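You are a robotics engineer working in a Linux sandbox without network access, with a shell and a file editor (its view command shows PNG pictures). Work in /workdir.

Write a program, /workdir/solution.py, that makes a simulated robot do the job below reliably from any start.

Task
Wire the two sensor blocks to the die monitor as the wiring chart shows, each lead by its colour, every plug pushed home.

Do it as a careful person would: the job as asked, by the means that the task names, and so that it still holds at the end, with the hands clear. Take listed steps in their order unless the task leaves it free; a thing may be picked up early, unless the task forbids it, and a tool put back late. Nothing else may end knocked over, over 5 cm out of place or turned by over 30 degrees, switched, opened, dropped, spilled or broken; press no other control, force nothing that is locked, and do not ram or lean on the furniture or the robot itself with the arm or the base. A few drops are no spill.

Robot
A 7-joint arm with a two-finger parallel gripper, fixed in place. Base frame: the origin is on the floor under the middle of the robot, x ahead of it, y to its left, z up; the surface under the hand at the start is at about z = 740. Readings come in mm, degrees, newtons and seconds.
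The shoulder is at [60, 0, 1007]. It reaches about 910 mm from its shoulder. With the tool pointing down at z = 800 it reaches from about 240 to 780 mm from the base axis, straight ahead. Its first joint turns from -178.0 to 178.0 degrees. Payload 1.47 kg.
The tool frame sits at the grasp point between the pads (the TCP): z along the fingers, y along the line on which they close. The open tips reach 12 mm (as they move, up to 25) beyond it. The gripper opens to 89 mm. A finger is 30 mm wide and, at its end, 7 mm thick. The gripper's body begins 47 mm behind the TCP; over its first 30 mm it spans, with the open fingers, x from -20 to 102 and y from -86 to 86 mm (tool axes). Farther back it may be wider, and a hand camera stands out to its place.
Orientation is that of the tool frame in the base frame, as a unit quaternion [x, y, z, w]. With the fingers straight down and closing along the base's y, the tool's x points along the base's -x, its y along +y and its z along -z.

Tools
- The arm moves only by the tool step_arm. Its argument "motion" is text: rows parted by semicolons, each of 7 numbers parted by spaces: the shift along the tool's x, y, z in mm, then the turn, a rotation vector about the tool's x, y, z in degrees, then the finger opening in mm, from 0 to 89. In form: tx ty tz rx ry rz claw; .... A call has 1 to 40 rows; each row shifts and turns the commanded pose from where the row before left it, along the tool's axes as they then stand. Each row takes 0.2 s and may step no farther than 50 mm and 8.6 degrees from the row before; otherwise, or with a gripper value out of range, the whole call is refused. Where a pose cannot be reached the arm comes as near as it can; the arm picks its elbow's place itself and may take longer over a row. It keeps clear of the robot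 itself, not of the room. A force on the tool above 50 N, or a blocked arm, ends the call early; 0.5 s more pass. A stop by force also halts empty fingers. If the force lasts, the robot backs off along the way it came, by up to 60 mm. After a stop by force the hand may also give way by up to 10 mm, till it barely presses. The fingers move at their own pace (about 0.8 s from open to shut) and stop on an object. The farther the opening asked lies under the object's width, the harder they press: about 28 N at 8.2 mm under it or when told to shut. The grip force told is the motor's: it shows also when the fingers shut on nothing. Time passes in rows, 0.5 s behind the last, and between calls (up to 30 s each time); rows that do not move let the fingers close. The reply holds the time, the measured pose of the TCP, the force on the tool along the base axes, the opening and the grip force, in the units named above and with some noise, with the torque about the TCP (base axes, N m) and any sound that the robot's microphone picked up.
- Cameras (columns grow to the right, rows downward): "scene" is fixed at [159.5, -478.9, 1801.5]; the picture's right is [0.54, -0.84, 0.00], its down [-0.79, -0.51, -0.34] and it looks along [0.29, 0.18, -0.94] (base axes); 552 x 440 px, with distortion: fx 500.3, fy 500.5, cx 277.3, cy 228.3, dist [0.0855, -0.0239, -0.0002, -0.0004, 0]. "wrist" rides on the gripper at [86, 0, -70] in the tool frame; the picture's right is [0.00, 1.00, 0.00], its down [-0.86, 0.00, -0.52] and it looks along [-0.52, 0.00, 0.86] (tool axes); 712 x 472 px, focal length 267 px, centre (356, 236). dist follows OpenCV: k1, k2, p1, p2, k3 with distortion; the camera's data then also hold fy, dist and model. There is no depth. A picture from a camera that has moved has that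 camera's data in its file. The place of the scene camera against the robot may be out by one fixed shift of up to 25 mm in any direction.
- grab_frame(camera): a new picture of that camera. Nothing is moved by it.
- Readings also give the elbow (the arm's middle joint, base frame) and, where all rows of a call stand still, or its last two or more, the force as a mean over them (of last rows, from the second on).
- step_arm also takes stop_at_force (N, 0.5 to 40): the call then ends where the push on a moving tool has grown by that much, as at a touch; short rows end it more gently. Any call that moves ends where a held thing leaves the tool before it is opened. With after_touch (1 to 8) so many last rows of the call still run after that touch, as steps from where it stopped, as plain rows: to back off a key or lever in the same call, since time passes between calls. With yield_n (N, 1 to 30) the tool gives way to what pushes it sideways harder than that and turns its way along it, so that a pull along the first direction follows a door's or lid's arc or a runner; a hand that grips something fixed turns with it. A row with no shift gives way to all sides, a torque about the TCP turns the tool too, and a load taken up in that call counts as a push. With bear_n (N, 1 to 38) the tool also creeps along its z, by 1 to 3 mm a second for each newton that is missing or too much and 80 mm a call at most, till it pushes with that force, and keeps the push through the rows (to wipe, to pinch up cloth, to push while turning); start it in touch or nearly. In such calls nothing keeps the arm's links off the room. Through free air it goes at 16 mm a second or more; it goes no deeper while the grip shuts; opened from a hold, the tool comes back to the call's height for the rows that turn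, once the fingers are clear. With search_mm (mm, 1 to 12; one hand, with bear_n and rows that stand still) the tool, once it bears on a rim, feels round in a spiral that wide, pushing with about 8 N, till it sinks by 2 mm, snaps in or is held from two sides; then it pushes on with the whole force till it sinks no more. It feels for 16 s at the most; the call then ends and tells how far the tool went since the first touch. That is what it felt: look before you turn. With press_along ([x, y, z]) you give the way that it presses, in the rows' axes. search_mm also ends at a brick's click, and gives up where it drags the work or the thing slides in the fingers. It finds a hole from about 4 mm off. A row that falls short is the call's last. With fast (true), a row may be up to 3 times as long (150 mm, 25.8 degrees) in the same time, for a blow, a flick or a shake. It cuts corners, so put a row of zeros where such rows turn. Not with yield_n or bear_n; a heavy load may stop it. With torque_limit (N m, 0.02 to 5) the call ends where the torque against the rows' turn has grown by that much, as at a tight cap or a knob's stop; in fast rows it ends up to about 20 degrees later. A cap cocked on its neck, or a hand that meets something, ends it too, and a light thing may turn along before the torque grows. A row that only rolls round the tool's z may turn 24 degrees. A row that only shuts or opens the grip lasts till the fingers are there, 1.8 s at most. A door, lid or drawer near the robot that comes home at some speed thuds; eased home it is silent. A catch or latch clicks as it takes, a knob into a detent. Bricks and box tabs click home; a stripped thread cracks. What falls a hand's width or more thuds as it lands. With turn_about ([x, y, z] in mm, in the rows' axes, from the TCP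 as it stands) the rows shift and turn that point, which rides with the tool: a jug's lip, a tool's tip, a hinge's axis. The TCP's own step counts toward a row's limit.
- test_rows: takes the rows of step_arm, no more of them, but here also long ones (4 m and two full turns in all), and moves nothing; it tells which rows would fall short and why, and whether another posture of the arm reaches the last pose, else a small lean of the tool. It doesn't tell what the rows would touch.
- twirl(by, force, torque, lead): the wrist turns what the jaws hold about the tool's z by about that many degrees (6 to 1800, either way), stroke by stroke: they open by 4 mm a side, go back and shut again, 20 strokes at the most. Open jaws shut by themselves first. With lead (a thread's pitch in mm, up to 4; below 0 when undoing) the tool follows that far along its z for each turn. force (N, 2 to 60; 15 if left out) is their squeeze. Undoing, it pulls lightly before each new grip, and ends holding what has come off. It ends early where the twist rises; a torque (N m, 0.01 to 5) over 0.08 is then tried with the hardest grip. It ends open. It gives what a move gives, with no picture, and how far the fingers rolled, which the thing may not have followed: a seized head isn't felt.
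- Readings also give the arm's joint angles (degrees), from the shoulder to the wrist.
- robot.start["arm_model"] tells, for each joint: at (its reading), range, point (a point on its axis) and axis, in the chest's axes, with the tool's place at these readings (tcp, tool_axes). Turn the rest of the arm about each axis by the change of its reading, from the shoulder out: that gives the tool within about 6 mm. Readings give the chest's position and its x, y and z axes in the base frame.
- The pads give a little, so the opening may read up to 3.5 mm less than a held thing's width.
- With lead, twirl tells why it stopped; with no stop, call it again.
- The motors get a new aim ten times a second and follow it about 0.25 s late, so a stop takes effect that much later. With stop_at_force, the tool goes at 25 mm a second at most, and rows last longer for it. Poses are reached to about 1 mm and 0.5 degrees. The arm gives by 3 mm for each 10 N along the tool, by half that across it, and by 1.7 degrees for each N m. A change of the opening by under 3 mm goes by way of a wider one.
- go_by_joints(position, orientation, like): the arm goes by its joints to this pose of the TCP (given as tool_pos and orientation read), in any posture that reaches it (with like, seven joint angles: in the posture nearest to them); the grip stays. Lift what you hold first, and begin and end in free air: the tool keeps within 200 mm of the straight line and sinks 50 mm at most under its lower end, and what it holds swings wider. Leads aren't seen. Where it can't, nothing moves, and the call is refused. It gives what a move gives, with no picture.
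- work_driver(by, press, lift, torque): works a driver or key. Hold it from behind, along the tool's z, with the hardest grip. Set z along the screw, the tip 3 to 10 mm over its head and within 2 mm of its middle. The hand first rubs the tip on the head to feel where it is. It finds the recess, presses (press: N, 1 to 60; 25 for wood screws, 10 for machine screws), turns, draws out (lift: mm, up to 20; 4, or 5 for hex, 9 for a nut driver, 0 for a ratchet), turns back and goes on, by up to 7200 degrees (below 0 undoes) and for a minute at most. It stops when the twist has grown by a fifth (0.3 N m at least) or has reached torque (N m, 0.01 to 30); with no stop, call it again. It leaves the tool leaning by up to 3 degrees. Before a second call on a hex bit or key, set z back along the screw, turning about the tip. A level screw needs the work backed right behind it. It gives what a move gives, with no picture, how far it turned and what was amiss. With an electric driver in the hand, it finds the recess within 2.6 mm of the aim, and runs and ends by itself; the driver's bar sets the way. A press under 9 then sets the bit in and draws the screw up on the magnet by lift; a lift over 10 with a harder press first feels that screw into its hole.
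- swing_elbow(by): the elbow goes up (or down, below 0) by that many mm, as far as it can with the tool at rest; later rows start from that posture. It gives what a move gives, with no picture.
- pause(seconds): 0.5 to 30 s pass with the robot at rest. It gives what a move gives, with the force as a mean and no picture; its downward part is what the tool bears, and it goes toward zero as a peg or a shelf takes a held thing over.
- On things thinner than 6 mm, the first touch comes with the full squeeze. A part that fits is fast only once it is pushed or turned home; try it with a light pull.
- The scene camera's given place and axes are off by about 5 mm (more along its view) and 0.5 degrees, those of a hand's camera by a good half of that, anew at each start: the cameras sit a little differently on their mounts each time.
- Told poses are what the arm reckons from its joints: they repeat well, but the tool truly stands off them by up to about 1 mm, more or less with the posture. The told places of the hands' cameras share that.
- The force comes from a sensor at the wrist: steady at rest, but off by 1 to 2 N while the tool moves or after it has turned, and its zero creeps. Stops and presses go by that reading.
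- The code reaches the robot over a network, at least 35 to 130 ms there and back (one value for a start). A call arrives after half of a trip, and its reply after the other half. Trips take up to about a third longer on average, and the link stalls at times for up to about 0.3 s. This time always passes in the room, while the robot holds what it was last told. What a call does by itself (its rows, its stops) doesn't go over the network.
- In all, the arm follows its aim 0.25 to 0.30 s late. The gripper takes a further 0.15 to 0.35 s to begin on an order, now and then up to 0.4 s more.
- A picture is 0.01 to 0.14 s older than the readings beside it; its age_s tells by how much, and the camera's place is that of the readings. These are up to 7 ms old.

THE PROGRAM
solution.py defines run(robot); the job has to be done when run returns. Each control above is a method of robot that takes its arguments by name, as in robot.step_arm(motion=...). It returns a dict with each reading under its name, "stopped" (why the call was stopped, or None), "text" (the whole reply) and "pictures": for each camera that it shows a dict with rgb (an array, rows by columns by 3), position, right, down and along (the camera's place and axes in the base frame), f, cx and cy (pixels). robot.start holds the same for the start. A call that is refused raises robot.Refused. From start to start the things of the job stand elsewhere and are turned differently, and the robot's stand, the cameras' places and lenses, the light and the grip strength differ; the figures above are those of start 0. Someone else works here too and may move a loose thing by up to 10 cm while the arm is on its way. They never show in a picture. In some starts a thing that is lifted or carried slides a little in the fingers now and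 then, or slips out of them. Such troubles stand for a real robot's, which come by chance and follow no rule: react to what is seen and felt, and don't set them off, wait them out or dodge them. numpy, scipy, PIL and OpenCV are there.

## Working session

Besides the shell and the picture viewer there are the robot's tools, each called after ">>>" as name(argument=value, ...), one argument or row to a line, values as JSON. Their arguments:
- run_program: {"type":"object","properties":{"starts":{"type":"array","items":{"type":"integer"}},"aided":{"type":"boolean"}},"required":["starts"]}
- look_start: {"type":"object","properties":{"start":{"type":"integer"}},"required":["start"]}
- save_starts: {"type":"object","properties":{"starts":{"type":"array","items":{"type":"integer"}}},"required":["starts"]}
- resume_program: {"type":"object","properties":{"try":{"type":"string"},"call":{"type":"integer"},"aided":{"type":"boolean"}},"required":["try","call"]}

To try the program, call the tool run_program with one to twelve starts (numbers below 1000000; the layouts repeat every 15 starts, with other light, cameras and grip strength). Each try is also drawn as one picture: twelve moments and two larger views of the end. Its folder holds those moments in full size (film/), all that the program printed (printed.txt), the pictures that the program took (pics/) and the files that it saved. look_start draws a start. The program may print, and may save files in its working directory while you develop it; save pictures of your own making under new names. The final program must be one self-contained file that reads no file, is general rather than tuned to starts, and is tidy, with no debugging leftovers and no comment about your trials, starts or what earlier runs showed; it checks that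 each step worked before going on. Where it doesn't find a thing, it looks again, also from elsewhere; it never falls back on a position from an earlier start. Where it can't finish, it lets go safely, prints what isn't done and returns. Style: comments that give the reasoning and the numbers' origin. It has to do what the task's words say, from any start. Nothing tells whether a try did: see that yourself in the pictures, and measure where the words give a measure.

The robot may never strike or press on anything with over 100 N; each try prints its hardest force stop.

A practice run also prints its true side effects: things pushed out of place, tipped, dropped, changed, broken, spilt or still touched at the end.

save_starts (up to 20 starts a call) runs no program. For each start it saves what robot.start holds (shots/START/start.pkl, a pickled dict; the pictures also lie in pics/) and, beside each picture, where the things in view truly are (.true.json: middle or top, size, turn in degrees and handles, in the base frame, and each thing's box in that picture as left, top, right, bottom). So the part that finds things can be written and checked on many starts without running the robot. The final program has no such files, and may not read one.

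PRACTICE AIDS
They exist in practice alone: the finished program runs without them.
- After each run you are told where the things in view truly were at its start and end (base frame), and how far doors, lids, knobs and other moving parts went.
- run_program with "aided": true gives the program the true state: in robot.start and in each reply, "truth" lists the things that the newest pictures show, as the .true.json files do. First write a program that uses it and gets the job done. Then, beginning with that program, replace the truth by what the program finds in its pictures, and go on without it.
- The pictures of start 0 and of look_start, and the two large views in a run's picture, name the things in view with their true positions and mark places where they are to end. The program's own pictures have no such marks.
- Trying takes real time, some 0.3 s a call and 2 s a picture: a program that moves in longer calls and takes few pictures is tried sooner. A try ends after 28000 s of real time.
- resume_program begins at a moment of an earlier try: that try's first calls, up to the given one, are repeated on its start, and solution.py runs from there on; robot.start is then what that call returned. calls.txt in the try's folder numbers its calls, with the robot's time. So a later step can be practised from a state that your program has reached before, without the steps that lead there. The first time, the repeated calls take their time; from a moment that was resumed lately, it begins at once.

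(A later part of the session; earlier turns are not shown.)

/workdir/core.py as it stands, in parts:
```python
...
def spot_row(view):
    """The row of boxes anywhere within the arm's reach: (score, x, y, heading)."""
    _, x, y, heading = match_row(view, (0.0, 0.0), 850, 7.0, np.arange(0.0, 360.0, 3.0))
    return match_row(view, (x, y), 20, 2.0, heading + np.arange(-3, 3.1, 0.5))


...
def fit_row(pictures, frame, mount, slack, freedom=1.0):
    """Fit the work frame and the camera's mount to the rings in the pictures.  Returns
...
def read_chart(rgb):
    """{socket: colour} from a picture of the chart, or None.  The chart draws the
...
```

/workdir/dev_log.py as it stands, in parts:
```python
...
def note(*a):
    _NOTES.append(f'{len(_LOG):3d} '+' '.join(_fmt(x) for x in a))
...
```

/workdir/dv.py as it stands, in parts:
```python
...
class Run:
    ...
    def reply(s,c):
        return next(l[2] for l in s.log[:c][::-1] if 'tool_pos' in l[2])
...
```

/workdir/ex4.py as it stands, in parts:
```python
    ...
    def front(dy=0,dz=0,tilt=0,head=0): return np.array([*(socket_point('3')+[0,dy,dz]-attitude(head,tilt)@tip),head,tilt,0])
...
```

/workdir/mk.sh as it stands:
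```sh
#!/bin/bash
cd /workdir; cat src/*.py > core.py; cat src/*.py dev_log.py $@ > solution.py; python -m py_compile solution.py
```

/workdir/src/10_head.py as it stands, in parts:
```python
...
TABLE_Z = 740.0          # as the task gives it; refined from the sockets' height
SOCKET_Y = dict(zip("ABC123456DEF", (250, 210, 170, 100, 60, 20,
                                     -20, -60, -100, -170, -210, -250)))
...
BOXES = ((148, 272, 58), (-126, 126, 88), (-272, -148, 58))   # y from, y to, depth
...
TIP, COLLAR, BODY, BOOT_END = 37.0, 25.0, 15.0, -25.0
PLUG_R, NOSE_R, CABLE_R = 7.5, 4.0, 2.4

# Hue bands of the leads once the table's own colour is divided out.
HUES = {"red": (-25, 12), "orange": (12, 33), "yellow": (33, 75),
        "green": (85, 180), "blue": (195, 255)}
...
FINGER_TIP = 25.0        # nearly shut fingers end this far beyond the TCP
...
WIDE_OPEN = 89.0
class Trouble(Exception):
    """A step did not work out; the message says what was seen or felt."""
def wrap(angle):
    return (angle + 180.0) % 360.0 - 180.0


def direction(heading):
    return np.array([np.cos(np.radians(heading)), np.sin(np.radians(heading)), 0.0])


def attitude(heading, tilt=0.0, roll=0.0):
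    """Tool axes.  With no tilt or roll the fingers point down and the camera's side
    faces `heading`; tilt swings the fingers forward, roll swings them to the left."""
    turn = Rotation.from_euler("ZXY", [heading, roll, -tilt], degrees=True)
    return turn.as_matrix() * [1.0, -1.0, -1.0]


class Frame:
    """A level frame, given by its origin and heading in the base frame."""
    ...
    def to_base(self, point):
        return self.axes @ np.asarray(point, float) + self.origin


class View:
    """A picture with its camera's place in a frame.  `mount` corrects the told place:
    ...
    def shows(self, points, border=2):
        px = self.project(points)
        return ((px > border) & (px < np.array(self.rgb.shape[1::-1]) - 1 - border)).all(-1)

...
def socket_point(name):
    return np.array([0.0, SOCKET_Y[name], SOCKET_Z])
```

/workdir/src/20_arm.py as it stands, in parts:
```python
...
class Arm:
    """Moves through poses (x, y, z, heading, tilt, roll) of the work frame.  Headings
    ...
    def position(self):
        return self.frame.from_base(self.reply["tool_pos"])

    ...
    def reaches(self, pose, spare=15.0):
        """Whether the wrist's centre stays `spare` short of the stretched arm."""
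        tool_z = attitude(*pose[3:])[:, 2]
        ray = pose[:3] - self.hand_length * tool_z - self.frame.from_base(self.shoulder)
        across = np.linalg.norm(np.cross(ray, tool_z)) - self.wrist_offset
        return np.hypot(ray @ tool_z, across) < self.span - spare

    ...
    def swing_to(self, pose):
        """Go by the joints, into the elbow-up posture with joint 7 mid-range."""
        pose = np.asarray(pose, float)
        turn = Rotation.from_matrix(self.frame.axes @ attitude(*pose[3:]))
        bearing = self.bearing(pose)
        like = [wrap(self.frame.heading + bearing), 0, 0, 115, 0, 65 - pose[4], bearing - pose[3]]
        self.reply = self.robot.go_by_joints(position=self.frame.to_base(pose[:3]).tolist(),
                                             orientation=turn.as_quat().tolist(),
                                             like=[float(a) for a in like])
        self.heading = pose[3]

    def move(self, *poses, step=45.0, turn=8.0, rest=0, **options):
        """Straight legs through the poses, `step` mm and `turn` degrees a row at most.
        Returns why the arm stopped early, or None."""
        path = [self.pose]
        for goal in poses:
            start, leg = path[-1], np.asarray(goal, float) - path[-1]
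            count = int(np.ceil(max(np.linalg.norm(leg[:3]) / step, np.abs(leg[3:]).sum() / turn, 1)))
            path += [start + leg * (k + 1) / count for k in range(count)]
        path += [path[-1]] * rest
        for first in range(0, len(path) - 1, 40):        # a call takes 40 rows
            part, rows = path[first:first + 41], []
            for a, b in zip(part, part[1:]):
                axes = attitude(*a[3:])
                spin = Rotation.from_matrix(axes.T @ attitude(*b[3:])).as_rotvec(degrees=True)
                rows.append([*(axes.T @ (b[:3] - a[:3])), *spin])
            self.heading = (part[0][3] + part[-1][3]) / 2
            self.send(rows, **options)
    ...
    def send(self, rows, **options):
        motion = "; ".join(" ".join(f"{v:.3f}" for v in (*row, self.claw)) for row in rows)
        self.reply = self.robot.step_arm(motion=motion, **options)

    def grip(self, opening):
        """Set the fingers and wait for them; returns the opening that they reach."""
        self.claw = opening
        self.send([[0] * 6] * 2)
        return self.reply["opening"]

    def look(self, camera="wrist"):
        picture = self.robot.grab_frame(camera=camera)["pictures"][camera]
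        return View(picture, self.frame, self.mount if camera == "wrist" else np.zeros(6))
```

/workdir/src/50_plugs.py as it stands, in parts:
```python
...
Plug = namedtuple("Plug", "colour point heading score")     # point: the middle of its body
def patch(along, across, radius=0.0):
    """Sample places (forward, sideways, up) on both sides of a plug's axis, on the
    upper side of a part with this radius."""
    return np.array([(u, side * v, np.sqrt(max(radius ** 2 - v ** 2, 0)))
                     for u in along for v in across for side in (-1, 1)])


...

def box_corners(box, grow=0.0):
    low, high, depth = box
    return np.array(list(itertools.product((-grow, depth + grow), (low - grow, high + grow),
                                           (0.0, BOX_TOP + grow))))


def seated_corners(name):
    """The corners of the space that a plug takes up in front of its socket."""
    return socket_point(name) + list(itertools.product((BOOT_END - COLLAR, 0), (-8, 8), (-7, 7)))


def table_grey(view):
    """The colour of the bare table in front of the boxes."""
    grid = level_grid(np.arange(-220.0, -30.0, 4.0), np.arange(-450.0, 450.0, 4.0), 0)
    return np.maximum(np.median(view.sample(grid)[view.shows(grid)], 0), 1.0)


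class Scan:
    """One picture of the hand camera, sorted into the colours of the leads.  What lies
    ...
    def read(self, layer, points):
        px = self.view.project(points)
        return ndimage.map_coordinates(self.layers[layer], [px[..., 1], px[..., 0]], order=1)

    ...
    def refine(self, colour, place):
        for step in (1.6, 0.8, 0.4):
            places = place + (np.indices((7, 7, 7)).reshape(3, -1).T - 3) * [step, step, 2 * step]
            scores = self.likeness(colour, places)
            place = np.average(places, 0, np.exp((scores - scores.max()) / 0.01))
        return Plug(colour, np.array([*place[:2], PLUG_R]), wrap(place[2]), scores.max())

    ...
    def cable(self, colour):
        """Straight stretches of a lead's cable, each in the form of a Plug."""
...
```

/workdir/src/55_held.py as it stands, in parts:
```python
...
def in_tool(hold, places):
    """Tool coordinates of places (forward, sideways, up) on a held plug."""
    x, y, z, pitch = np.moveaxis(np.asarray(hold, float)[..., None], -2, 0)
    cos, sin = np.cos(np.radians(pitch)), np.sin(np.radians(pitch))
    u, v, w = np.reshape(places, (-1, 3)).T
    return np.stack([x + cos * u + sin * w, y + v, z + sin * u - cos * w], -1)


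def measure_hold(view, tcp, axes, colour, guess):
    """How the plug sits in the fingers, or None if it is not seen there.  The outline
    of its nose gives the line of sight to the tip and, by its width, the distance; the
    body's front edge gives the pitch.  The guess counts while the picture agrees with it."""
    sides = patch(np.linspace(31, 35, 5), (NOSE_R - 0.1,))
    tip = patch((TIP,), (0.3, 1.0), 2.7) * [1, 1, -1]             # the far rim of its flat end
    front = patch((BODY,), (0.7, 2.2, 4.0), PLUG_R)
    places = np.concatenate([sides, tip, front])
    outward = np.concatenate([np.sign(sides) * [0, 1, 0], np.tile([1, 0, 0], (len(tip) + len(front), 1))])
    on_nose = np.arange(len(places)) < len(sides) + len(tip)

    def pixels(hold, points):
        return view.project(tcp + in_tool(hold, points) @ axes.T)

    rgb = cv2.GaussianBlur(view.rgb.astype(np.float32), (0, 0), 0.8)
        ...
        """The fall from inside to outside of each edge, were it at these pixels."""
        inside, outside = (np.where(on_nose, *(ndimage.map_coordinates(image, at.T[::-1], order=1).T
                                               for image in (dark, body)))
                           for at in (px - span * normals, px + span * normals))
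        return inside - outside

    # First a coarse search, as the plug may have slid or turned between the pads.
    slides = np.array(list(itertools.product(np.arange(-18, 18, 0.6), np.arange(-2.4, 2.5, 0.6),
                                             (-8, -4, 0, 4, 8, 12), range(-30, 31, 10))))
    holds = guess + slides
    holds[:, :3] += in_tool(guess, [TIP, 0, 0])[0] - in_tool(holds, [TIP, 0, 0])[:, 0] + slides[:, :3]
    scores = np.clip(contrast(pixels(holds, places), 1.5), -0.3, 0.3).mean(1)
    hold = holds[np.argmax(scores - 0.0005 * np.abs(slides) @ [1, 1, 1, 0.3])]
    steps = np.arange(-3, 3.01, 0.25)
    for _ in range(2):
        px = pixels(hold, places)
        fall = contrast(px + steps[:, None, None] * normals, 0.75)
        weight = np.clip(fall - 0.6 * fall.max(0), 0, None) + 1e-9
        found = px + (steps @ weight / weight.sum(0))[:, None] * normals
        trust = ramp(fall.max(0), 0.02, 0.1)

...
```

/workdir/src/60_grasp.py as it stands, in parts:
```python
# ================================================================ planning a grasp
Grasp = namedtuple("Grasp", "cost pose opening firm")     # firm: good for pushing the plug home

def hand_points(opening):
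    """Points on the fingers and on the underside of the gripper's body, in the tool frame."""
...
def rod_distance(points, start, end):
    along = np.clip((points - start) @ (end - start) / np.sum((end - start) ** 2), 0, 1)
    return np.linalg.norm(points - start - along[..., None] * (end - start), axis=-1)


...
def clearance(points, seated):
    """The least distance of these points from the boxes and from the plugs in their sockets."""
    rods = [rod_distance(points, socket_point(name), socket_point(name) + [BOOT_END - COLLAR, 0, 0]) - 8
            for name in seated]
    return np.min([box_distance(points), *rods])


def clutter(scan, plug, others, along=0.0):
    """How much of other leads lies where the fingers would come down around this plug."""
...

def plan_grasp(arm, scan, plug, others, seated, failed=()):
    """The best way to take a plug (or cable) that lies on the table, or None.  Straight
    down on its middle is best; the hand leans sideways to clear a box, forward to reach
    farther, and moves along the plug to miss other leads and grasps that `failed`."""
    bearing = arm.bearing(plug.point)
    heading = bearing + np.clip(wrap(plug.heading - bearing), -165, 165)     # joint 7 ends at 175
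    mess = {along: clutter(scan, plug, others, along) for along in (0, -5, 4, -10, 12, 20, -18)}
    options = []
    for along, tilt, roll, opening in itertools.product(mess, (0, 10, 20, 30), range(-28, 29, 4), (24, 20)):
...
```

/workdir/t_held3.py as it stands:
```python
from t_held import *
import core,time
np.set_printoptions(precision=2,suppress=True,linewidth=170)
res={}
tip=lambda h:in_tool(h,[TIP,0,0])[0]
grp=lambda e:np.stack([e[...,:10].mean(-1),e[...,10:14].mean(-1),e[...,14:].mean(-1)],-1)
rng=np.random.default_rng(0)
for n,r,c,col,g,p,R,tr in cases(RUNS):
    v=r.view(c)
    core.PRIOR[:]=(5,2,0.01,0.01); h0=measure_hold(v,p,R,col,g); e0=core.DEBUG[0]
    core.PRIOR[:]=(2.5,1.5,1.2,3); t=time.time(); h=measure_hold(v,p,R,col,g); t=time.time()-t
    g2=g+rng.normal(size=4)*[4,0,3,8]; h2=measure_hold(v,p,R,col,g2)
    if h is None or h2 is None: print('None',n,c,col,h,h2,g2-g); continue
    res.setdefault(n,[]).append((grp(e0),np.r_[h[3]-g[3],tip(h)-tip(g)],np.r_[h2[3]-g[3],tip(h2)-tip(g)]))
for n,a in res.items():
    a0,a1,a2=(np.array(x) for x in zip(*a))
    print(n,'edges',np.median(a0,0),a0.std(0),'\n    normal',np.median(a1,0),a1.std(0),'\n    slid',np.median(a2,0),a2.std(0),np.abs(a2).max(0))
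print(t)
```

View /workdir/v/s.png

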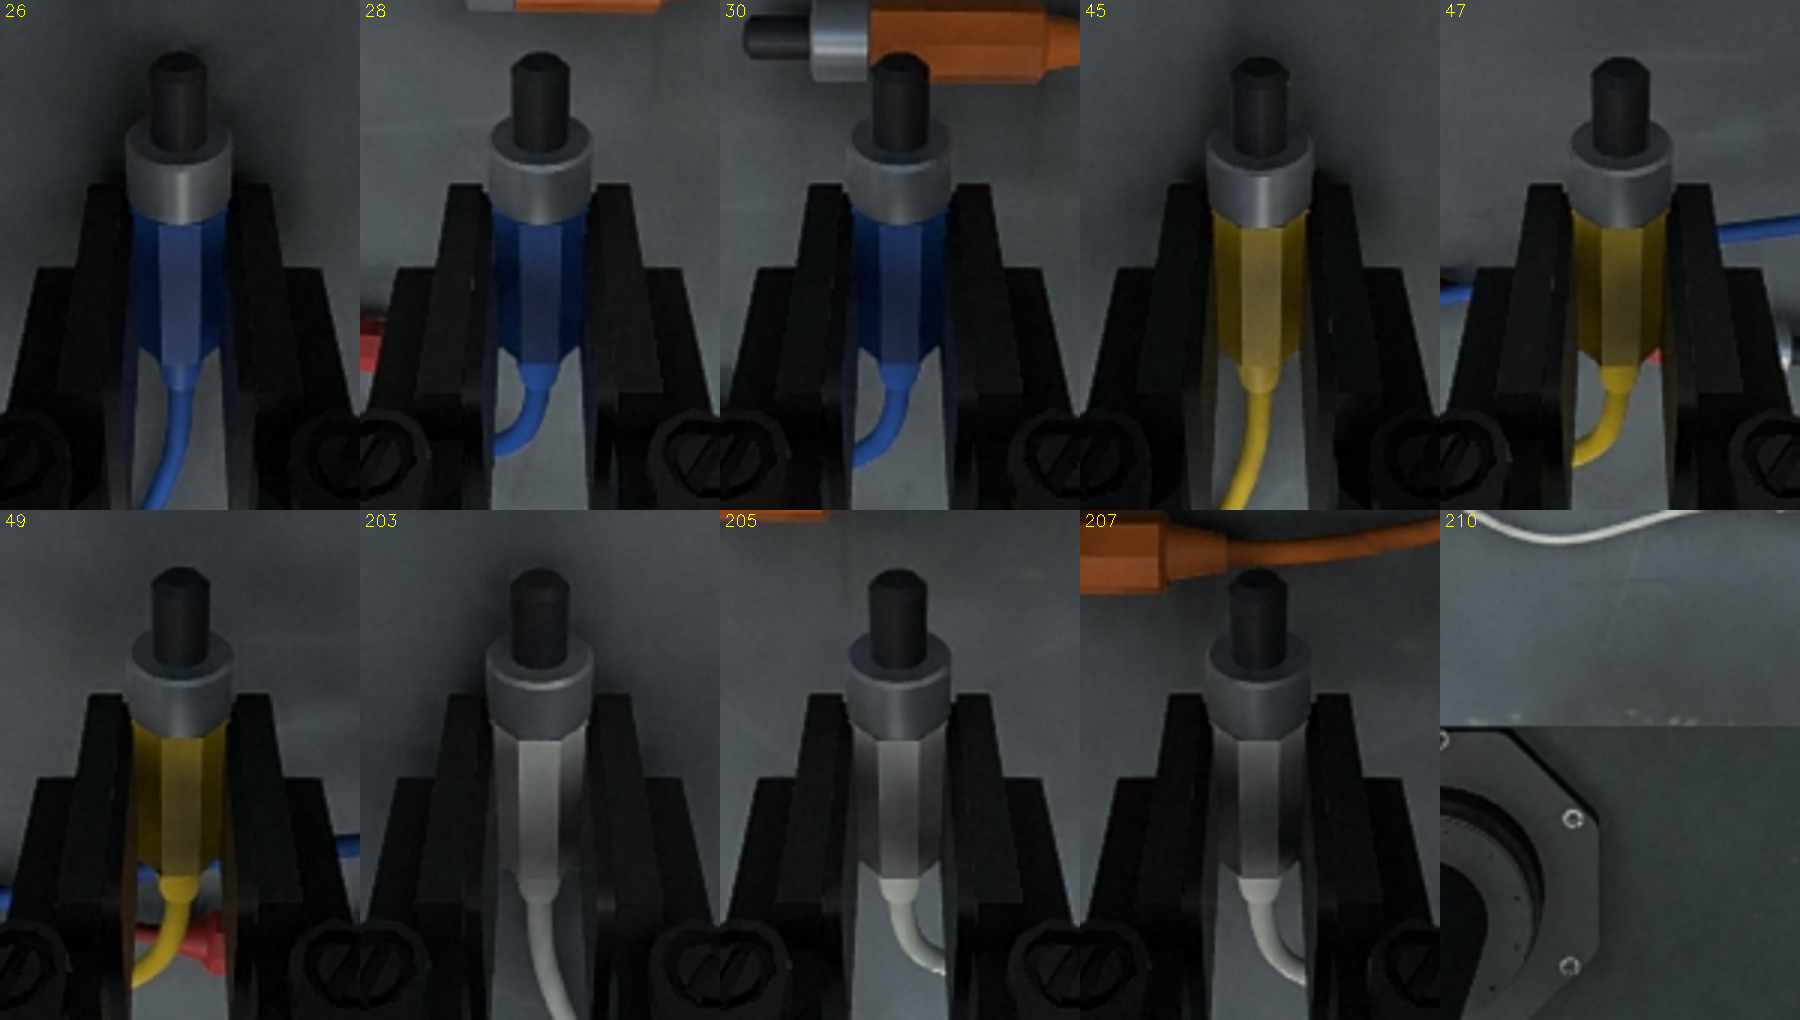

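```bash
cd /workdir && python - <<'E'
s=open('src/55_held.py').read()
s=s.replace("tip = patch((TIP,), (0.3, 1.0), 2.7) * [1, 1, -1]             # the far rim of its flat end","tip = patch((TIP,), (0.3, 1.0), 2.2) * [1, 1, -1]             # the far rim of its flat end")
s=s.replace("front = patch((BODY,), (0.7, 2.2, 4.0), PLUG_R)","front = patch((BODY + 0.1,), (0.7, 2.2, 4.0), PLUG_R)")
s=s.replace("range(-30, 31, 10)","range(-20, 21, 10)").replace("[1, 1, 1, 0.3]","[1, 1, 2, 2]")
open('src/55_held.py','w').write(s)

s=open('src/20_arm.py').read()
s=s.replace('''        self.reply = self.robot.go_by_joints(position=self.frame.to_base(pose[:3]).tolist(),
                                             orientation=turn.as_quat().tolist(),
                                             like=[float(a) for a in like])
        self.heading = pose[3]
''','''        try:
            self.reply = self.robot.go_by_joints(position=self.frame.to_base(pose[:3]).tolist(),
                                                 orientation=turn.as_quat().tolist(),
                                                 like=[float(a) for a in like])
            self.heading = pose[3]
        except self.robot.Refused:
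            self.move(pose)
        self.confirm(pose, 15)

    def go(self, *poses, **options):
        """A move through free air, which has to arrive."""
        stopped = self.move(*poses, **options)
        if stopped:
            raise Trouble(stopped)
        self.confirm(poses[-1], 5)

    def confirm(self, pose, tolerance):
        miss = np.linalg.norm(self.position - pose[:3])
        if miss > tolerance or np.abs(wrap(self.pose[3:] - pose[3:])).max() > tolerance:
            raise Trouble(f"the hand did not get to its pose ({miss:.0f} mm off)")
''')
open('src/20_arm.py','w').write(s)

s=open('src/60_grasp.py').read()
s=s.replace('Grasp = namedtuple("Grasp", "cost pose opening firm")     # firm: good for pushing the plug home','Grasp = namedtuple("Grasp", "cost pose opening")')
s=s.replace('''    """The least distance of these points from the boxes and from the plugs in their sockets."""
    rods = [rod_distance(points, socket_point(name), socket_point(name) + [BOOT_END - COLLAR, 0, 0]) - 8
            for name in seated]
''','''    """The least distance of these points from the boxes and from the plugs in their
    sockets, each with the stiff first 10 mm of its cable."""
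    rods = [rod_distance(points, socket_point(name), socket_point(name) + [BOOT_END - COLLAR - 10, 0, 0]) - 8
            for name in seated]
''')
old=s[s.index("def plan_grasp"):]
new='''def plan_grasp(arm, scan, plug, others, seated, failed):
    """The best way to take a plug (or cable) that lies on the table, or None.  Straight
    down on its middle is best; the hand leans sideways to clear a box, forward to reach
    farther, and moves along the plug to miss other leads and grasps that `failed`."""
    on_the_way_up = plug.point + np.outer((BOOT_END, 0, 20, TIP), direction(plug.heading)) + [0, 0, 32]
    if clearance(on_the_way_up, seated) < 2:
        return None
    bearing = arm.bearing(plug.point)
    heading = bearing + np.clip(wrap(plug.heading - bearing), -165, 165)     # joint 7 ends at 175
    mess = {along: clutter(scan, plug, others, along) for along in (0, -5, 4, -10, 12, 20, -18)}
    options = []
    for along, tilt, roll, opening in itertools.product(mess, (0, 10, 20, 30), range(-28, 29, 4), (24, 20)):
        # Off the body, or leaning much, the grip only serves to move the plug to a better place.
        firm = -10 <= along <= 4 and abs(roll) + tilt / 2 <= 12
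        cost = (30 * mess[along] + abs(along) / 10 + tilt / 10 + (roll / 10) ** 2 + (24 - opening) / 6
                + (0 if firm else 2))
        options.append((cost, along + 0.25 * tilt, tilt, roll, opening))
    hands = {opening: hand_points(opening) for opening in (24, 20)}
    best = None
    for cost, along, tilt, roll, opening in sorted(options):
        if best and cost > best.cost:
            break
        axes = attitude(heading, tilt, roll)
        hand = hands[opening] @ axes.T
        # Down along the tool until the lowest corner of a finger is just over the table;
        # leaning costs depth, so the tips then go right down to it, as they do for a cable.
        aim = plug.point + along * direction(plug.heading)
        floor = max(aim[2] - 5.5 - abs(roll) / 6, 0.0)
        tcp = aim + axes[:, 2] * (floor - aim[2] - hand[:, 2].min()) / axes[2, 2]
        pose = np.array([*tcp, heading, tilt, roll])
        if not arm.reaches(pose):
            continue
        room = clearance(tcp + hand, seated)
        cost += max(5.0 - room, 0) / 2 + sum(4 * max(1 - np.linalg.norm(tcp - p) / 15, 0) for p in failed)
        if room > 0.5 and (not best or cost < best.cost):
            best = Grasp(cost, pose, opening)
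    return best


def plan_set_down(arm, scan, plug, others, seated):
    """A clear place near by, from where this plug could be taken straight from above."""
    options = []
    for shift in itertools.product(np.arange(-80, 81, 10.0), np.arange(-80, 81, 10.0), [0.0]):
        moved = plug._replace(point=plug.point + shift)
        x, y, _ = moved.point
        cost = (30 * clutter(scan, moved, others, 10) + abs(np.linalg.norm(shift) - 45) / 20
                + max(abs(y) - abs(plug.point[1]), 0) / 15       # outward would stretch the lead
                + max(x + 70, -210 - x, 0) / 3                   # between the boxes and the table's edge
                + 5 * any(covers(name, moved) for name in seated)
                + 5 * (not arm.reaches(np.array([x, y, 27, plug.heading, 0, 0]), 30)))
        options.append((cost, moved))
    return min(options, key=lambda option: option[0])[1]


def covers(name, plug):
    """Whether a plug in this socket would be in the way of taking that loose plug."""
    line = plug.point + np.outer((BOOT_END, 0, TIP), direction(plug.heading))
    return bool(((line[:, 0] > -90) & (np.abs(line[:, 1] - SOCKET_Y[name]) < 24)).any())


def backed_off(pose, distance):
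    """The pose drawn back along the tool's own axis."""
    return pose - [*(distance * attitude(*pose[3:])[:, 2]), 0, 0, 0]


def lined_up(name, tip, tilt, depth):
    """The pose that puts `tip` (tool frame) on a socket's axis, `depth` behind its front."""
    return np.array([*(socket_point(name) + [depth, 0, 0] - attitude(0, tilt) @ tip), 0, tilt, 0])


def fits_socket(name, tip, tilt):
    """Whether the hand stays off the box with the plug pushed home."""
    pose = lined_up(name, tip, tilt, TIP - COLLAR)
    return clearance(pose[:3] + hand_points(2 * PLUG_R) @ attitude(0, tilt).T, ()) > 2.5


'''
s=s.replace(old,new)
open('src/60_grasp.py','w').write(s)
E
cat > src/70_job.py <<'E'
# ================================================================ the job
class Job:
    def __init__(self, robot):
        self.robot, self.arm = robot, Arm(robot)
        self.wiring, self.grey = None, None
        self.seated = set()
        self.setbacks = dict.fromkeys(SOCKET_Y, 0)
        self.failed = []            # where the fingers did not get hold of a plug

    # ------------------------------------------------------------ looking
    def find_boxes(self):
        """A first fix on the row of boxes.  The scene camera only tells which way to look."""
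        arm = self.arm
        _, x, y, _ = spot_row(View(self.robot.start["pictures"]["scene"], Frame()))
        guess = np.degrees(np.arctan2(y - arm.shoulder[1], x - arm.shoulder[0]))
        for azimuth in (guess, 0, 50, -50, 100, -100):
            arm.frame = Frame((*arm.shoulder[:2], TABLE_Z), azimuth)
            arm.swing_to([400, 0, 270, 0, 45, 0])
            picture = arm.look().picture
            _, x, y, heading = spot_row(View(picture, Frame()))
            frame, _, (rings,) = fit_row([picture], Frame((x, y, TABLE_Z), heading), arm.mount, 10, 0.01)
            if rings >= 6:
                arm.frame = frame
                return picture
        raise Trouble("the monitor and the sensor blocks were not found")

    def survey(self):
        """Read the chart, and calibrate on views of the sockets from several headings."""
        arm = self.arm
        pictures = [self.find_boxes()]
        for pose in ([-60, 0, 230, 0, 75, 0], [-30, 100, 240, 10, 70, 0], [-30, -100, 240, -10, 70, 0],
                     [-20, 0, 200, 0, 80, 0], [-120, 0, 230, 0, 75, 0]):
            arm.swing_to(pose)
            pictures.append(arm.look().picture)
            wiring = read_chart(pictures[-1]["rgb"])
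            if wiring:
                break
        else:
            raise Trouble("the wiring chart could not be read")
        for side in (1, -1):
            arm.swing_to([-130, 150 * side, 180, -60 * side, 0, 0])
            for pose in ([-110, 150 * side, 125, -65 * side, 0, 0], [-75, 120 * side, 120, -120 * side, 0, 0]):
                arm.go(pose, rest=1)
                pictures.append(arm.look().picture)
            arm.shift([-30, 0, 60])
        for slack, freedom in ((10, 0.3), (4, 1.0)):
            arm.frame, arm.mount, rings = fit_row(pictures, arm.frame, arm.mount, slack, freedom)
        note("frame", arm.frame.origin, arm.frame.heading, arm.mount, rings)
        if min(sum(rings[:-4]), sum(rings[-4:-2]), sum(rings[-2:])) < 4:
            raise Trouble("too few sockets were seen to calibrate the camera")
        self.wiring = wiring

    def scan(self):
        view = self.arm.look()
        if self.grey is None:
            self.grey = table_grey(view)
        return Scan(view, self.grey, [box_corners(box, 1.0) for box in BOXES]
                    + [seated_corners(name) for name in self.seated])

    def inspect(self, side):
        """{socket: gap or None} for the six sockets on one side, from close above."""
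        arm = self.arm
        gaps = dict.fromkeys(name for name, y in SOCKET_Y.items() if y * side > 0)
        for x, y in ((-112, 135), (-130, 90)):
            arm.swing_to([x, y * side, 170, 0, 12, 0])
            arm.go([x, y * side, 110, 0, 12, 0], rest=1)
            scan = Scan(arm.look(), self.grey)
            arm.shift([0, 0, 60])
            for name in gaps:
                if gaps[name] is None:
                    gaps[name] = scan.gap(name, self.wiring[name])
            if all(gaps[name] is not None for name in self.seated & set(gaps)):
                break
        note("gaps", list(gaps.items()))
        return gaps

    # ------------------------------------------------------------ choosing
    def mate(self, name):
        return next(other for other in SOCKET_Y if other != name and self.wiring[other] == self.wiring[name])

    def belongs(self, plug, name):
        """Whether this loose plug is the one for this socket.  Of a lead's two ends, the
        one that lies and points outward goes to the sensor block."""
        if plug.colour != self.wiring[name]:
            return False
        side = np.sign(SOCKET_Y[self.mate(name) if name.isdigit() else name])
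        outward = side * (plug.point + 100 * direction(plug.heading))[1] > 200
        return self.mate(name) in self.seated or outward != name.isdigit()

    def plan(self, scan, plug, plugs):
        return plan_grasp(self.arm, scan, plug, without(plugs, plug), self.seated, self.failed)

    def choose(self, scan, plugs, names):
        """The (socket, plug, grasp) to do next, or None.  A seated plug overhangs the table,
        so what lies near the fronts goes first.  Otherwise the order is such that a cable
        does not cross the plugs still to come: the monitor's sockets from the outside in,
        those of a block from the inside out."""
        options = []
        for name, plug in itertools.product(names, plugs):
            grasp = self.belongs(plug, name) and self.plan(scan, plug, plugs)
            note("option", name, plug.point[:2], plug.heading, plug.score, grasp and (grasp.cost, grasp.pose[4:])) if self.belongs(plug, name) else 0
            if not grasp:
                continue
            if not name.isdigit():
                rank = abs(SOCKET_Y[name]) / 20 + grasp.cost
            elif plug.point[0] > -95:
                rank = -plug.point[0] / 20 + grasp.cost / 10 - 10
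            else:
                rank = grasp.cost - abs(SOCKET_Y[name]) / 40
            rank += 6 * sum(covers(name, other) for other in without(plugs, plug) if other.score > 0.6)
            rank += 2 * self.setbacks[name] + 20 * max(0.75 - plug.score, 0)
            options.append((rank, name, plug, grasp))
        return min(options, key=lambda option: option[0])[1:] if options else None

    # ------------------------------------------------------------ handling
    def hover(self, grasp):
        """Bring the hand to 90 mm above a grasp, where the camera has the place in full view."""
        arm = self.arm
        above = backed_off(grasp.pose, 90)
        arm.swing_to(above + [*(-30 * direction(arm.bearing(above))[:2]), 55, 0, 0, 0])
        arm.claw = grasp.opening
        arm.go(above, rest=1)

    def take(self, grasp, widths):
        """Come down by feel and shut the fingers on something of a width in this range."""
        arm = self.arm
        arm.claw = grasp.opening
        arm.go(backed_off(grasp.pose, 75), backed_off(grasp.pose, 50))
        if not arm.move(backed_off(grasp.pose, 8), step=5, stop_at_force=5):
            arm.move(grasp.pose, step=2, stop_at_force=4)
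        short = np.linalg.norm(arm.position - grasp.pose[:3])
        width = arm.grip(0) if short < 7 else arm.claw
        if short < 7 and 0 <= width - widths[1] < 3.5:      # a cable as well: let it lie, grip higher
            arm.grip(grasp.opening)
            arm.move(backed_off(arm.pose, 3), step=2)
            width = arm.grip(0)
        note("width", width, "short", short, arm.reply["gripper_force"])
        if not widths[0] < width < widths[1]:
            self.failed.append(grasp.pose[:3])
            raise Trouble(f"no grip: the fingers stood {short:.0f} mm short and {width:.0f} mm apart")

    def let_go(self):
        """Open no wider than the gaps between the plugs allow, and rise clear."""
        arm = self.arm
        arm.grip(24)
        up = backed_off(arm.pose, np.clip(125 - arm.position[2], 0, 70))
        arm.move(up, step=20)
        arm.claw = WIDE_OPEN
        arm.move([min(up[0], -60), up[1], max(up[2], 170), *up[3:]])

    def lift(self):
        """Raise the held plug over the seated ones, and draw it away from the boxes."""
        lifted = backed_off(self.arm.pose, 62)
        self.arm.go(lifted, [min(lifted[0], -70), *lifted[1:]], step=30)

    def set_down(self, place, hold):
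        """Lay the held plug on the table at `place`."""
        arm = self.arm
        heading = arm.heading + wrap(place.heading - arm.heading)
        tilt = np.clip(hold[3], 0, 30)
        goal = np.array([*(place.point - attitude(heading, tilt) @ hold[:3]), heading, tilt, 0])
        arm.move(goal + [0, 0, 62, 0, 0, 0], goal + [0, 0, 35, 0, 0, 0], step=30)
        arm.move(goal, step=4, stop_at_force=4)
        note("set down", place.point, arm.pose - goal, arm.reply["opening"])

    def push(self):
        """Push the plug in, and listen for the snap.  It snaps at about 14 N; the way asked
        for allows for the arm's give, some 0.5 mm a newton."""
        arm = self.arm
        start = arm.pose
        arm.shift([36, 0, 0], step=2, stop_at_force=20)
        note("pushed", arm.pose - start, arm.frame.axes.T @ arm.reply["force"], arm.reply.get("heard"), arm.reply["opening"])
        if "snap" in (arm.reply.get("heard") or ""):
            return True
        arm.move(start, step=4)
        self.confirm_held()
        return False

    def confirm_held(self):
        if self.arm.reply["opening"] < PLUG_WIDTHS[0]:
            raise Trouble("the plug slipped out of the fingers")

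    def feel_for_hole(self, name, tip, tilt):
        """Let the nose feel its way into the hole; returns where the tip then proves to be."""
        arm = self.arm
        arm.go(lined_up(name, tip, tilt, -8), step=4)
        arm.move(lined_up(name, tip, tilt, 16), step=2, stop_at_force=5)
        arm.send([[0] * 6] * 3, bear_n=6, search_mm=7, press_along=arm.axes[0].tolist())
        found = arm.reply["stopped"]
        error = arm.position - lined_up(name, tip, tilt, 7)[:3]      # 6 N take the nose 7 mm in
        note("felt", error, found)
        arm.shift([-16, 0, 0], step=4)
        if not found:
            raise Trouble("the plug did not find the hole")
        return tip - attitude(0, tilt).T @ error

    def insert(self, name, tip, tilt):
        """Push the lined-up plug home.  The hole takes it from 2 mm off, but it jams if it
        is 5 degrees off level; so if it does not snap, feel for the hole and vary the tilt."""
        if self.push():
            return
        tip = self.feel_for_hole(name, tip, tilt)
        for lean in (0, 5, -5, 10, -10):
            if fits_socket(name, tip, tilt + lean):
                self.arm.go(lined_up(name, tip, tilt + lean, -6), step=4, turn=4)
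                if self.push():
                    return
        raise Trouble("the plug did not snap in")

    def bring(self, name, hold):
        """Carry the plug to its socket, see how it sits in the fingers by now, and plug it in."""
        arm = self.arm
        ready = lined_up(name, in_tool(hold, [TIP, 0, 0])[0], hold[3], -35)   # nearer, the box hides the nose
        arm.go(ready + [0, 0, 30, 0, 0, 0], ready, step=25, rest=1)
        self.confirm_held()
        seen = measure_hold(arm.look(), arm.position, arm.axes, self.wiring[name], hold)
        note("held", arm.reply["opening"], hold, seen, seen is not None and in_tool(seen, [TIP, 0, 0])[0] - in_tool(hold, [TIP, 0, 0])[0])
        if seen is None:
            raise Trouble("the plug is not seen straight in the fingers")
        tip, tilt = in_tool(seen, [TIP, 0, 0])[0], seen[3]
        if np.abs(tip - in_tool(hold, [TIP, 0, 0])[0]).max() < 3:
            tip, tilt = in_tool(hold, [TIP, 0, 0])[0] + [0, seen[1], 0], hold[3]
        if not fits_socket(name, tip, tilt):
            raise Trouble("the plug has slid too far in the fingers")
        arm.go(lined_up(name, tip, tilt, -30), step=10)
        arm.move(lined_up(name, tip, tilt, -6), step=5, stop_at_force=10)
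        self.insert(name, tip, tilt)

    def connect(self, name, plug, grasp, overview):
        """Take one plug from the table and put it into its socket."""
        arm = self.arm
        self.hover(grasp)
        scan = self.scan()
        close = scan.refine(plug.colour, np.array([*plug.point[:2], plug.heading]))
        if close.score < 0.3:
            raise Trouble("the plug is no longer where it was seen")
        plug = close if close.score > 0.6 else plug
        plugs = scan.plugs()
        grasp = self.plan(scan, plug, plugs)
        note("close", close, grasp)
        if not grasp:
            raise Trouble("there is no room for the fingers")
        self.take(grasp, PLUG_WIDTHS)
        centre, axis = (plug.point - arm.position) @ arm.axes, direction(plug.heading) @ arm.axes
        hold = np.array([centre[0], 0, centre[2], np.degrees(np.arctan2(axis[2], axis[0]))])
        note("hold", hold, arm.look() and 0)
        try:
            self.lift()
            # With its axis within 1.5 mm of the fingers' ends, the plug gives way when pushed.
            if hold[2] > FINGER_TIP - 1.5 or not fits_socket(name, in_tool(hold, [TIP, 0, 0])[0], hold[3]):
                raise Trouble("the plug needs a better grip")
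            self.bring(name, hold)
            self.seated.add(name)
        except Trouble:
            if arm.reply["opening"] > CABLE_WIDTHS[0]:
                self.withdraw()
                self.set_down(plan_set_down(arm, overview, plug, without(plugs, plug), self.seated), hold)
            raise

    def withdraw(self):
        """Back out from in front of a socket, then up to the carrying height."""
        back = self.arm.pose
        back[0] = min(back[0], -75)
        self.arm.move(back, [*back[:2], max(back[2], 90), *back[3:]], step=10)

    def push_home(self, name, gap):
        """Grip a plug that stands out of its socket, and push it the rest of the way."""
        tip = np.array([TIP, 0, FINGER_TIP - 5.5])
        grasp = Grasp(0, lined_up(name, tip, 0, TIP - COLLAR - gap), 24)
        self.hover(grasp)
        self.take(grasp, PLUG_WIDTHS)
        try:
            self.insert(name, tip, 0)
            self.seated.add(name)
        except Trouble:
            self.withdraw()
            place = Plug(self.wiring[name], np.array([-130, SOCKET_Y[name], PLUG_R]), 0, 1)
            self.set_down(place, tip.tolist() + [0] - np.array([TIP, 0, 0, 0]))
            raise

    def tug(self, name, scan, plugs):
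        """Draw a plug that is hidden, hemmed in or out of reach into the open by its cable."""
        arm = self.arm
        stretches = scan.cable(self.wiring[name])
        if not stretches:
            raise Trouble("neither the plug nor its cable was seen")
        mine = [plug.point for plug in plugs if self.belongs(plug, name)]
        other = next((plug.point for plug in plugs if self.belongs(plug, self.mate(name)) and not self.belongs(plug, name)),
                     socket_point(self.mate(name)))
        end = mine[0] if mine else max((s.point for s in stretches), key=lambda p: np.linalg.norm(p - other))
        options = []
        for stretch in stretches:
            distance = np.linalg.norm(stretch.point - end)
            if distance > (45 if mine else 0):
                stretch = stretch._replace(heading=wrap(2 * (stretch.heading - arm.bearing(stretch.point))) / 2
                                           + arm.bearing(stretch.point))
                grasp = self.plan(scan, stretch, plugs)
                if grasp:
                    options.append((grasp.cost + distance / 40, stretch, grasp))
        if not options:
            raise Trouble("neither the plug nor its cable can be reached")
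        _, stretch, grasp = min(options, key=lambda option: option[0])
        middle = np.array([-160, (SOCKET_Y[name] + SOCKET_Y[self.mate(name)]) / 2, CABLE_R])
        way = unit(unit(middle - stretch.point) + unit(stretch.point - end) * [1, 1, 0])
        goal = stretch.point + 80 * way
        goal[0] = np.clip(goal[0], -200, -100)
        note("tug", name, end, stretch.point, goal, grasp)
        self.hover(grasp)
        self.take(grasp, CABLE_WIDTHS)
        # It takes 9 N to pull the lead's other plug out of its socket.
        raised = backed_off(arm.pose, 12)
        arm.move(raised, raised + [*(goal - stretch.point), 0, 0, 0], step=5, stop_at_force=4)
        note("tugged", arm.position, arm.reply["stopped"], arm.reply["opening"])

    # ------------------------------------------------------------ the whole
    def attempt(self, name, action, *arguments):
        """Do one action for a socket; whatever comes of it, end with the hand empty and clear."""
        try:
            action(name, *arguments)
        except (Trouble, self.robot.Refused) as trouble:
            print(f"Socket {name}: {trouble}.")
            note("TROUBLE", name, trouble)
        self.setbacks[name] += name not in self.seated
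        self.let_go()

    def work(self, names):
        """Look for the plugs of these sockets, from several places if need be, and deal with one."""
        y = 0 if names[0].isdigit() else 200 * np.sign(SOCKET_Y[names[0]])
        side = np.sign(SOCKET_Y[names[0]])
        views = []
        for pose in ([-205, y, 280, 0, 25, 0], [-230, 330 * side, 260, 0, 20, 0], [-230, 120 * side, 220, 0, 20, 0]):
            self.arm.swing_to(pose)
            scan = self.scan()
            plugs = scan.plugs()
            choice = self.choose(scan, plugs, names)
            if choice:
                note("== plug", choice[0], choice[1].colour)
                return self.attempt(choice[0], self.connect, *choice[1:], scan)
        return self.attempt(names[0], self.tug, scan, plugs)

    def wire_up(self):
        """The monitor's plugs go first: that draws the leads' far ends in towards the blocks.
        A socket that has had three setbacks waits for the others; after nine it is given up."""
        def turn(name):
            return self.setbacks[name] // 3, 0 if name.isdigit() else 1 if SOCKET_Y[name] > 0 else 2

        while True:
            left = [name for name in SOCKET_Y if name not in self.seated and self.setbacks[name] < 9]
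            if not left:
                return
            self.work([name for name in left if turn(name) == min(map(turn, left))])

    def run(self):
        for _ in range(3):
            try:
                self.survey()
                break
            except Trouble as trouble:
                print(f"Survey: {trouble}.")
        else:
            return
        for _ in range(4):
            self.wire_up()
            # Plugs that are home measure within 1 mm of it.
            gaps = {**self.inspect(-1), **self.inspect(1)}
            self.seated = {name for name, gap in gaps.items() if gap is not None and gap < 2.0}
            if len(self.seated) == len(SOCKET_Y):
                break
            for name, gap in gaps.items():
                if gap is not None and name not in self.seated:
                    self.attempt(name, self.push_home, gap)


def run(robot):
    job = Job(robot)
    try:
        job.run()
    except (Trouble, robot.Refused) as trouble:
        print(f"Stopped: {trouble}.")
    missing = [name for name in SOCKET_Y if name not in job.seated]
    print("Not done: no plug is home in socket " + ", ".join(missing) if missing
          else "All twelve plugs are home, as the chart shows.")


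E
python - <<'E'
s=open('/workdir/src/10_head.py').read()
s=s.replace("PLUG_R, NOSE_R, CABLE_R = 7.5, 4.0, 2.4\n","PLUG_R, NOSE_R, CABLE_R = 7.5, 4.0, 2.4\n# What the gripper's opening may read on a plug's eight-sided body, and on a cable.\nPLUG_WIDTHS, CABLE_WIDTHS = (12.0, 17.5), (1.0, 7.0)\n")
s=s.replace("def direction(heading):","def unit(vector):\n    return vector / (np.linalg.norm(vector) + 1e-9)\n\n\ndef direction(heading):")
open('/workdir/src/10_head.py','w').write(s)
s=open('/workdir/src/50_plugs.py').read()
s=s.replace("def box_corners(box",'''def without(plugs, plug):
    """The plugs other than this one."""
    return [other for other in plugs
            if other.colour != plug.colour or np.linalg.norm(other.point - plug.point) > 20]


def box_corners(box''')
open('/workdir/src/50_plugs.py','w').write(s)
E
./mk.sh; python t_held3.py
```

```text
None 008_start8 106 blue [ 0.39  0.09 20.95 -4.51] None [-1.44  0.   -4.32 16.95]
007_start0 edges [-0.05  0.04  0.02] [0.05 0.09 0.16] 
    normal [-1.19 -1.11 -0.2  -0.51] [1.04 0.72 0.2  0.4 ] 
    slid [-1.46 -1.23 -0.2  -0.46] [1.45 0.79 0.2  0.52] [3.53 2.84 0.38 1.35]
007_start3 edges [ 0.01  0.04 -0.08] [0.05 0.06 0.29] 
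    normal [-0.11 -0.33 -0.87  0.06] [0.58 1.07 0.27 0.35] 
    slid [-0.32 -0.38 -0.87 -0.11] [1.44 1.05 0.27 0.57] [2.8  1.67 1.4  0.97]
008_start5 edges [ 0.07  0.1  -0.16] [0.09 0.32 0.18] 
    normal [ 0.16 -0.87 -0.57  0.43] [1.54 0.75 0.21 0.65] 
    slid [ 0.01 -1.12 -0.57  0.3 ] [3.06 0.9  0.21 1.18] [8.2  3.34 0.93 3.02]
008_start6 edges [ 0.08 -0.01 -0.01] [0.1  0.17 0.19] 
    normal [ 0.51 -1.03 -0.94  0.28] [1.01 1.06 0.22 0.71] 
    slid [ 1.61 -1.   -0.95  0.85] [6.26 1.09 0.22 1.29] [24.03  2.86  1.19  3.53]
008_start7 edges [ 0.12  0.25 -0.25] [0.1  0.22 0.14] 
    normal [ 0.59 -0.73 -0.73  0.99] [1.39 1.11 0.22 0.78] 
    slid [ 1.41 -0.76 -0.72  1.35] [3.8  1.02 0.22 1.2 ] [14.41  2.5   1.11  4.4 ]
008_start8 edges [-0.06  0.16 -0.19] [0.11 0.15 0.13] 
    normal [-1.03  0.48  0.29 -0.1 ] [1.47 0.7  0.28 0.88] 
    slid [-1.54  0.67  0.29 -0.35] [2.81 0.77 0.28 0.97] [7.82 1.79 0.94 3.18]
008_start10 edges [-0.08  0.1  -0.12] [0.1  0.1  0.12] 
    normal [-0.69  0.34 -0.34 -0.12] [1.31 1.04 0.19 0.64] 
    slid [-1.17  0.37 -0.34 -0.19] [2.58 1.1  0.19 0.97] [8.73 2.19 0.63 2.1 ]
008_start11 edges [ 0.02  0.15 -0.17] [0.06 0.25 0.16] 
    normal [-0.    0.07  1.34  0.17] [1.32 1.15 0.31 0.55] 
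    slid [-0.07 -0.05  1.34  0.25] [1.74 1.15 0.31 0.69] [4.72 2.18 1.84 1.63]
0.14748263359069824
```

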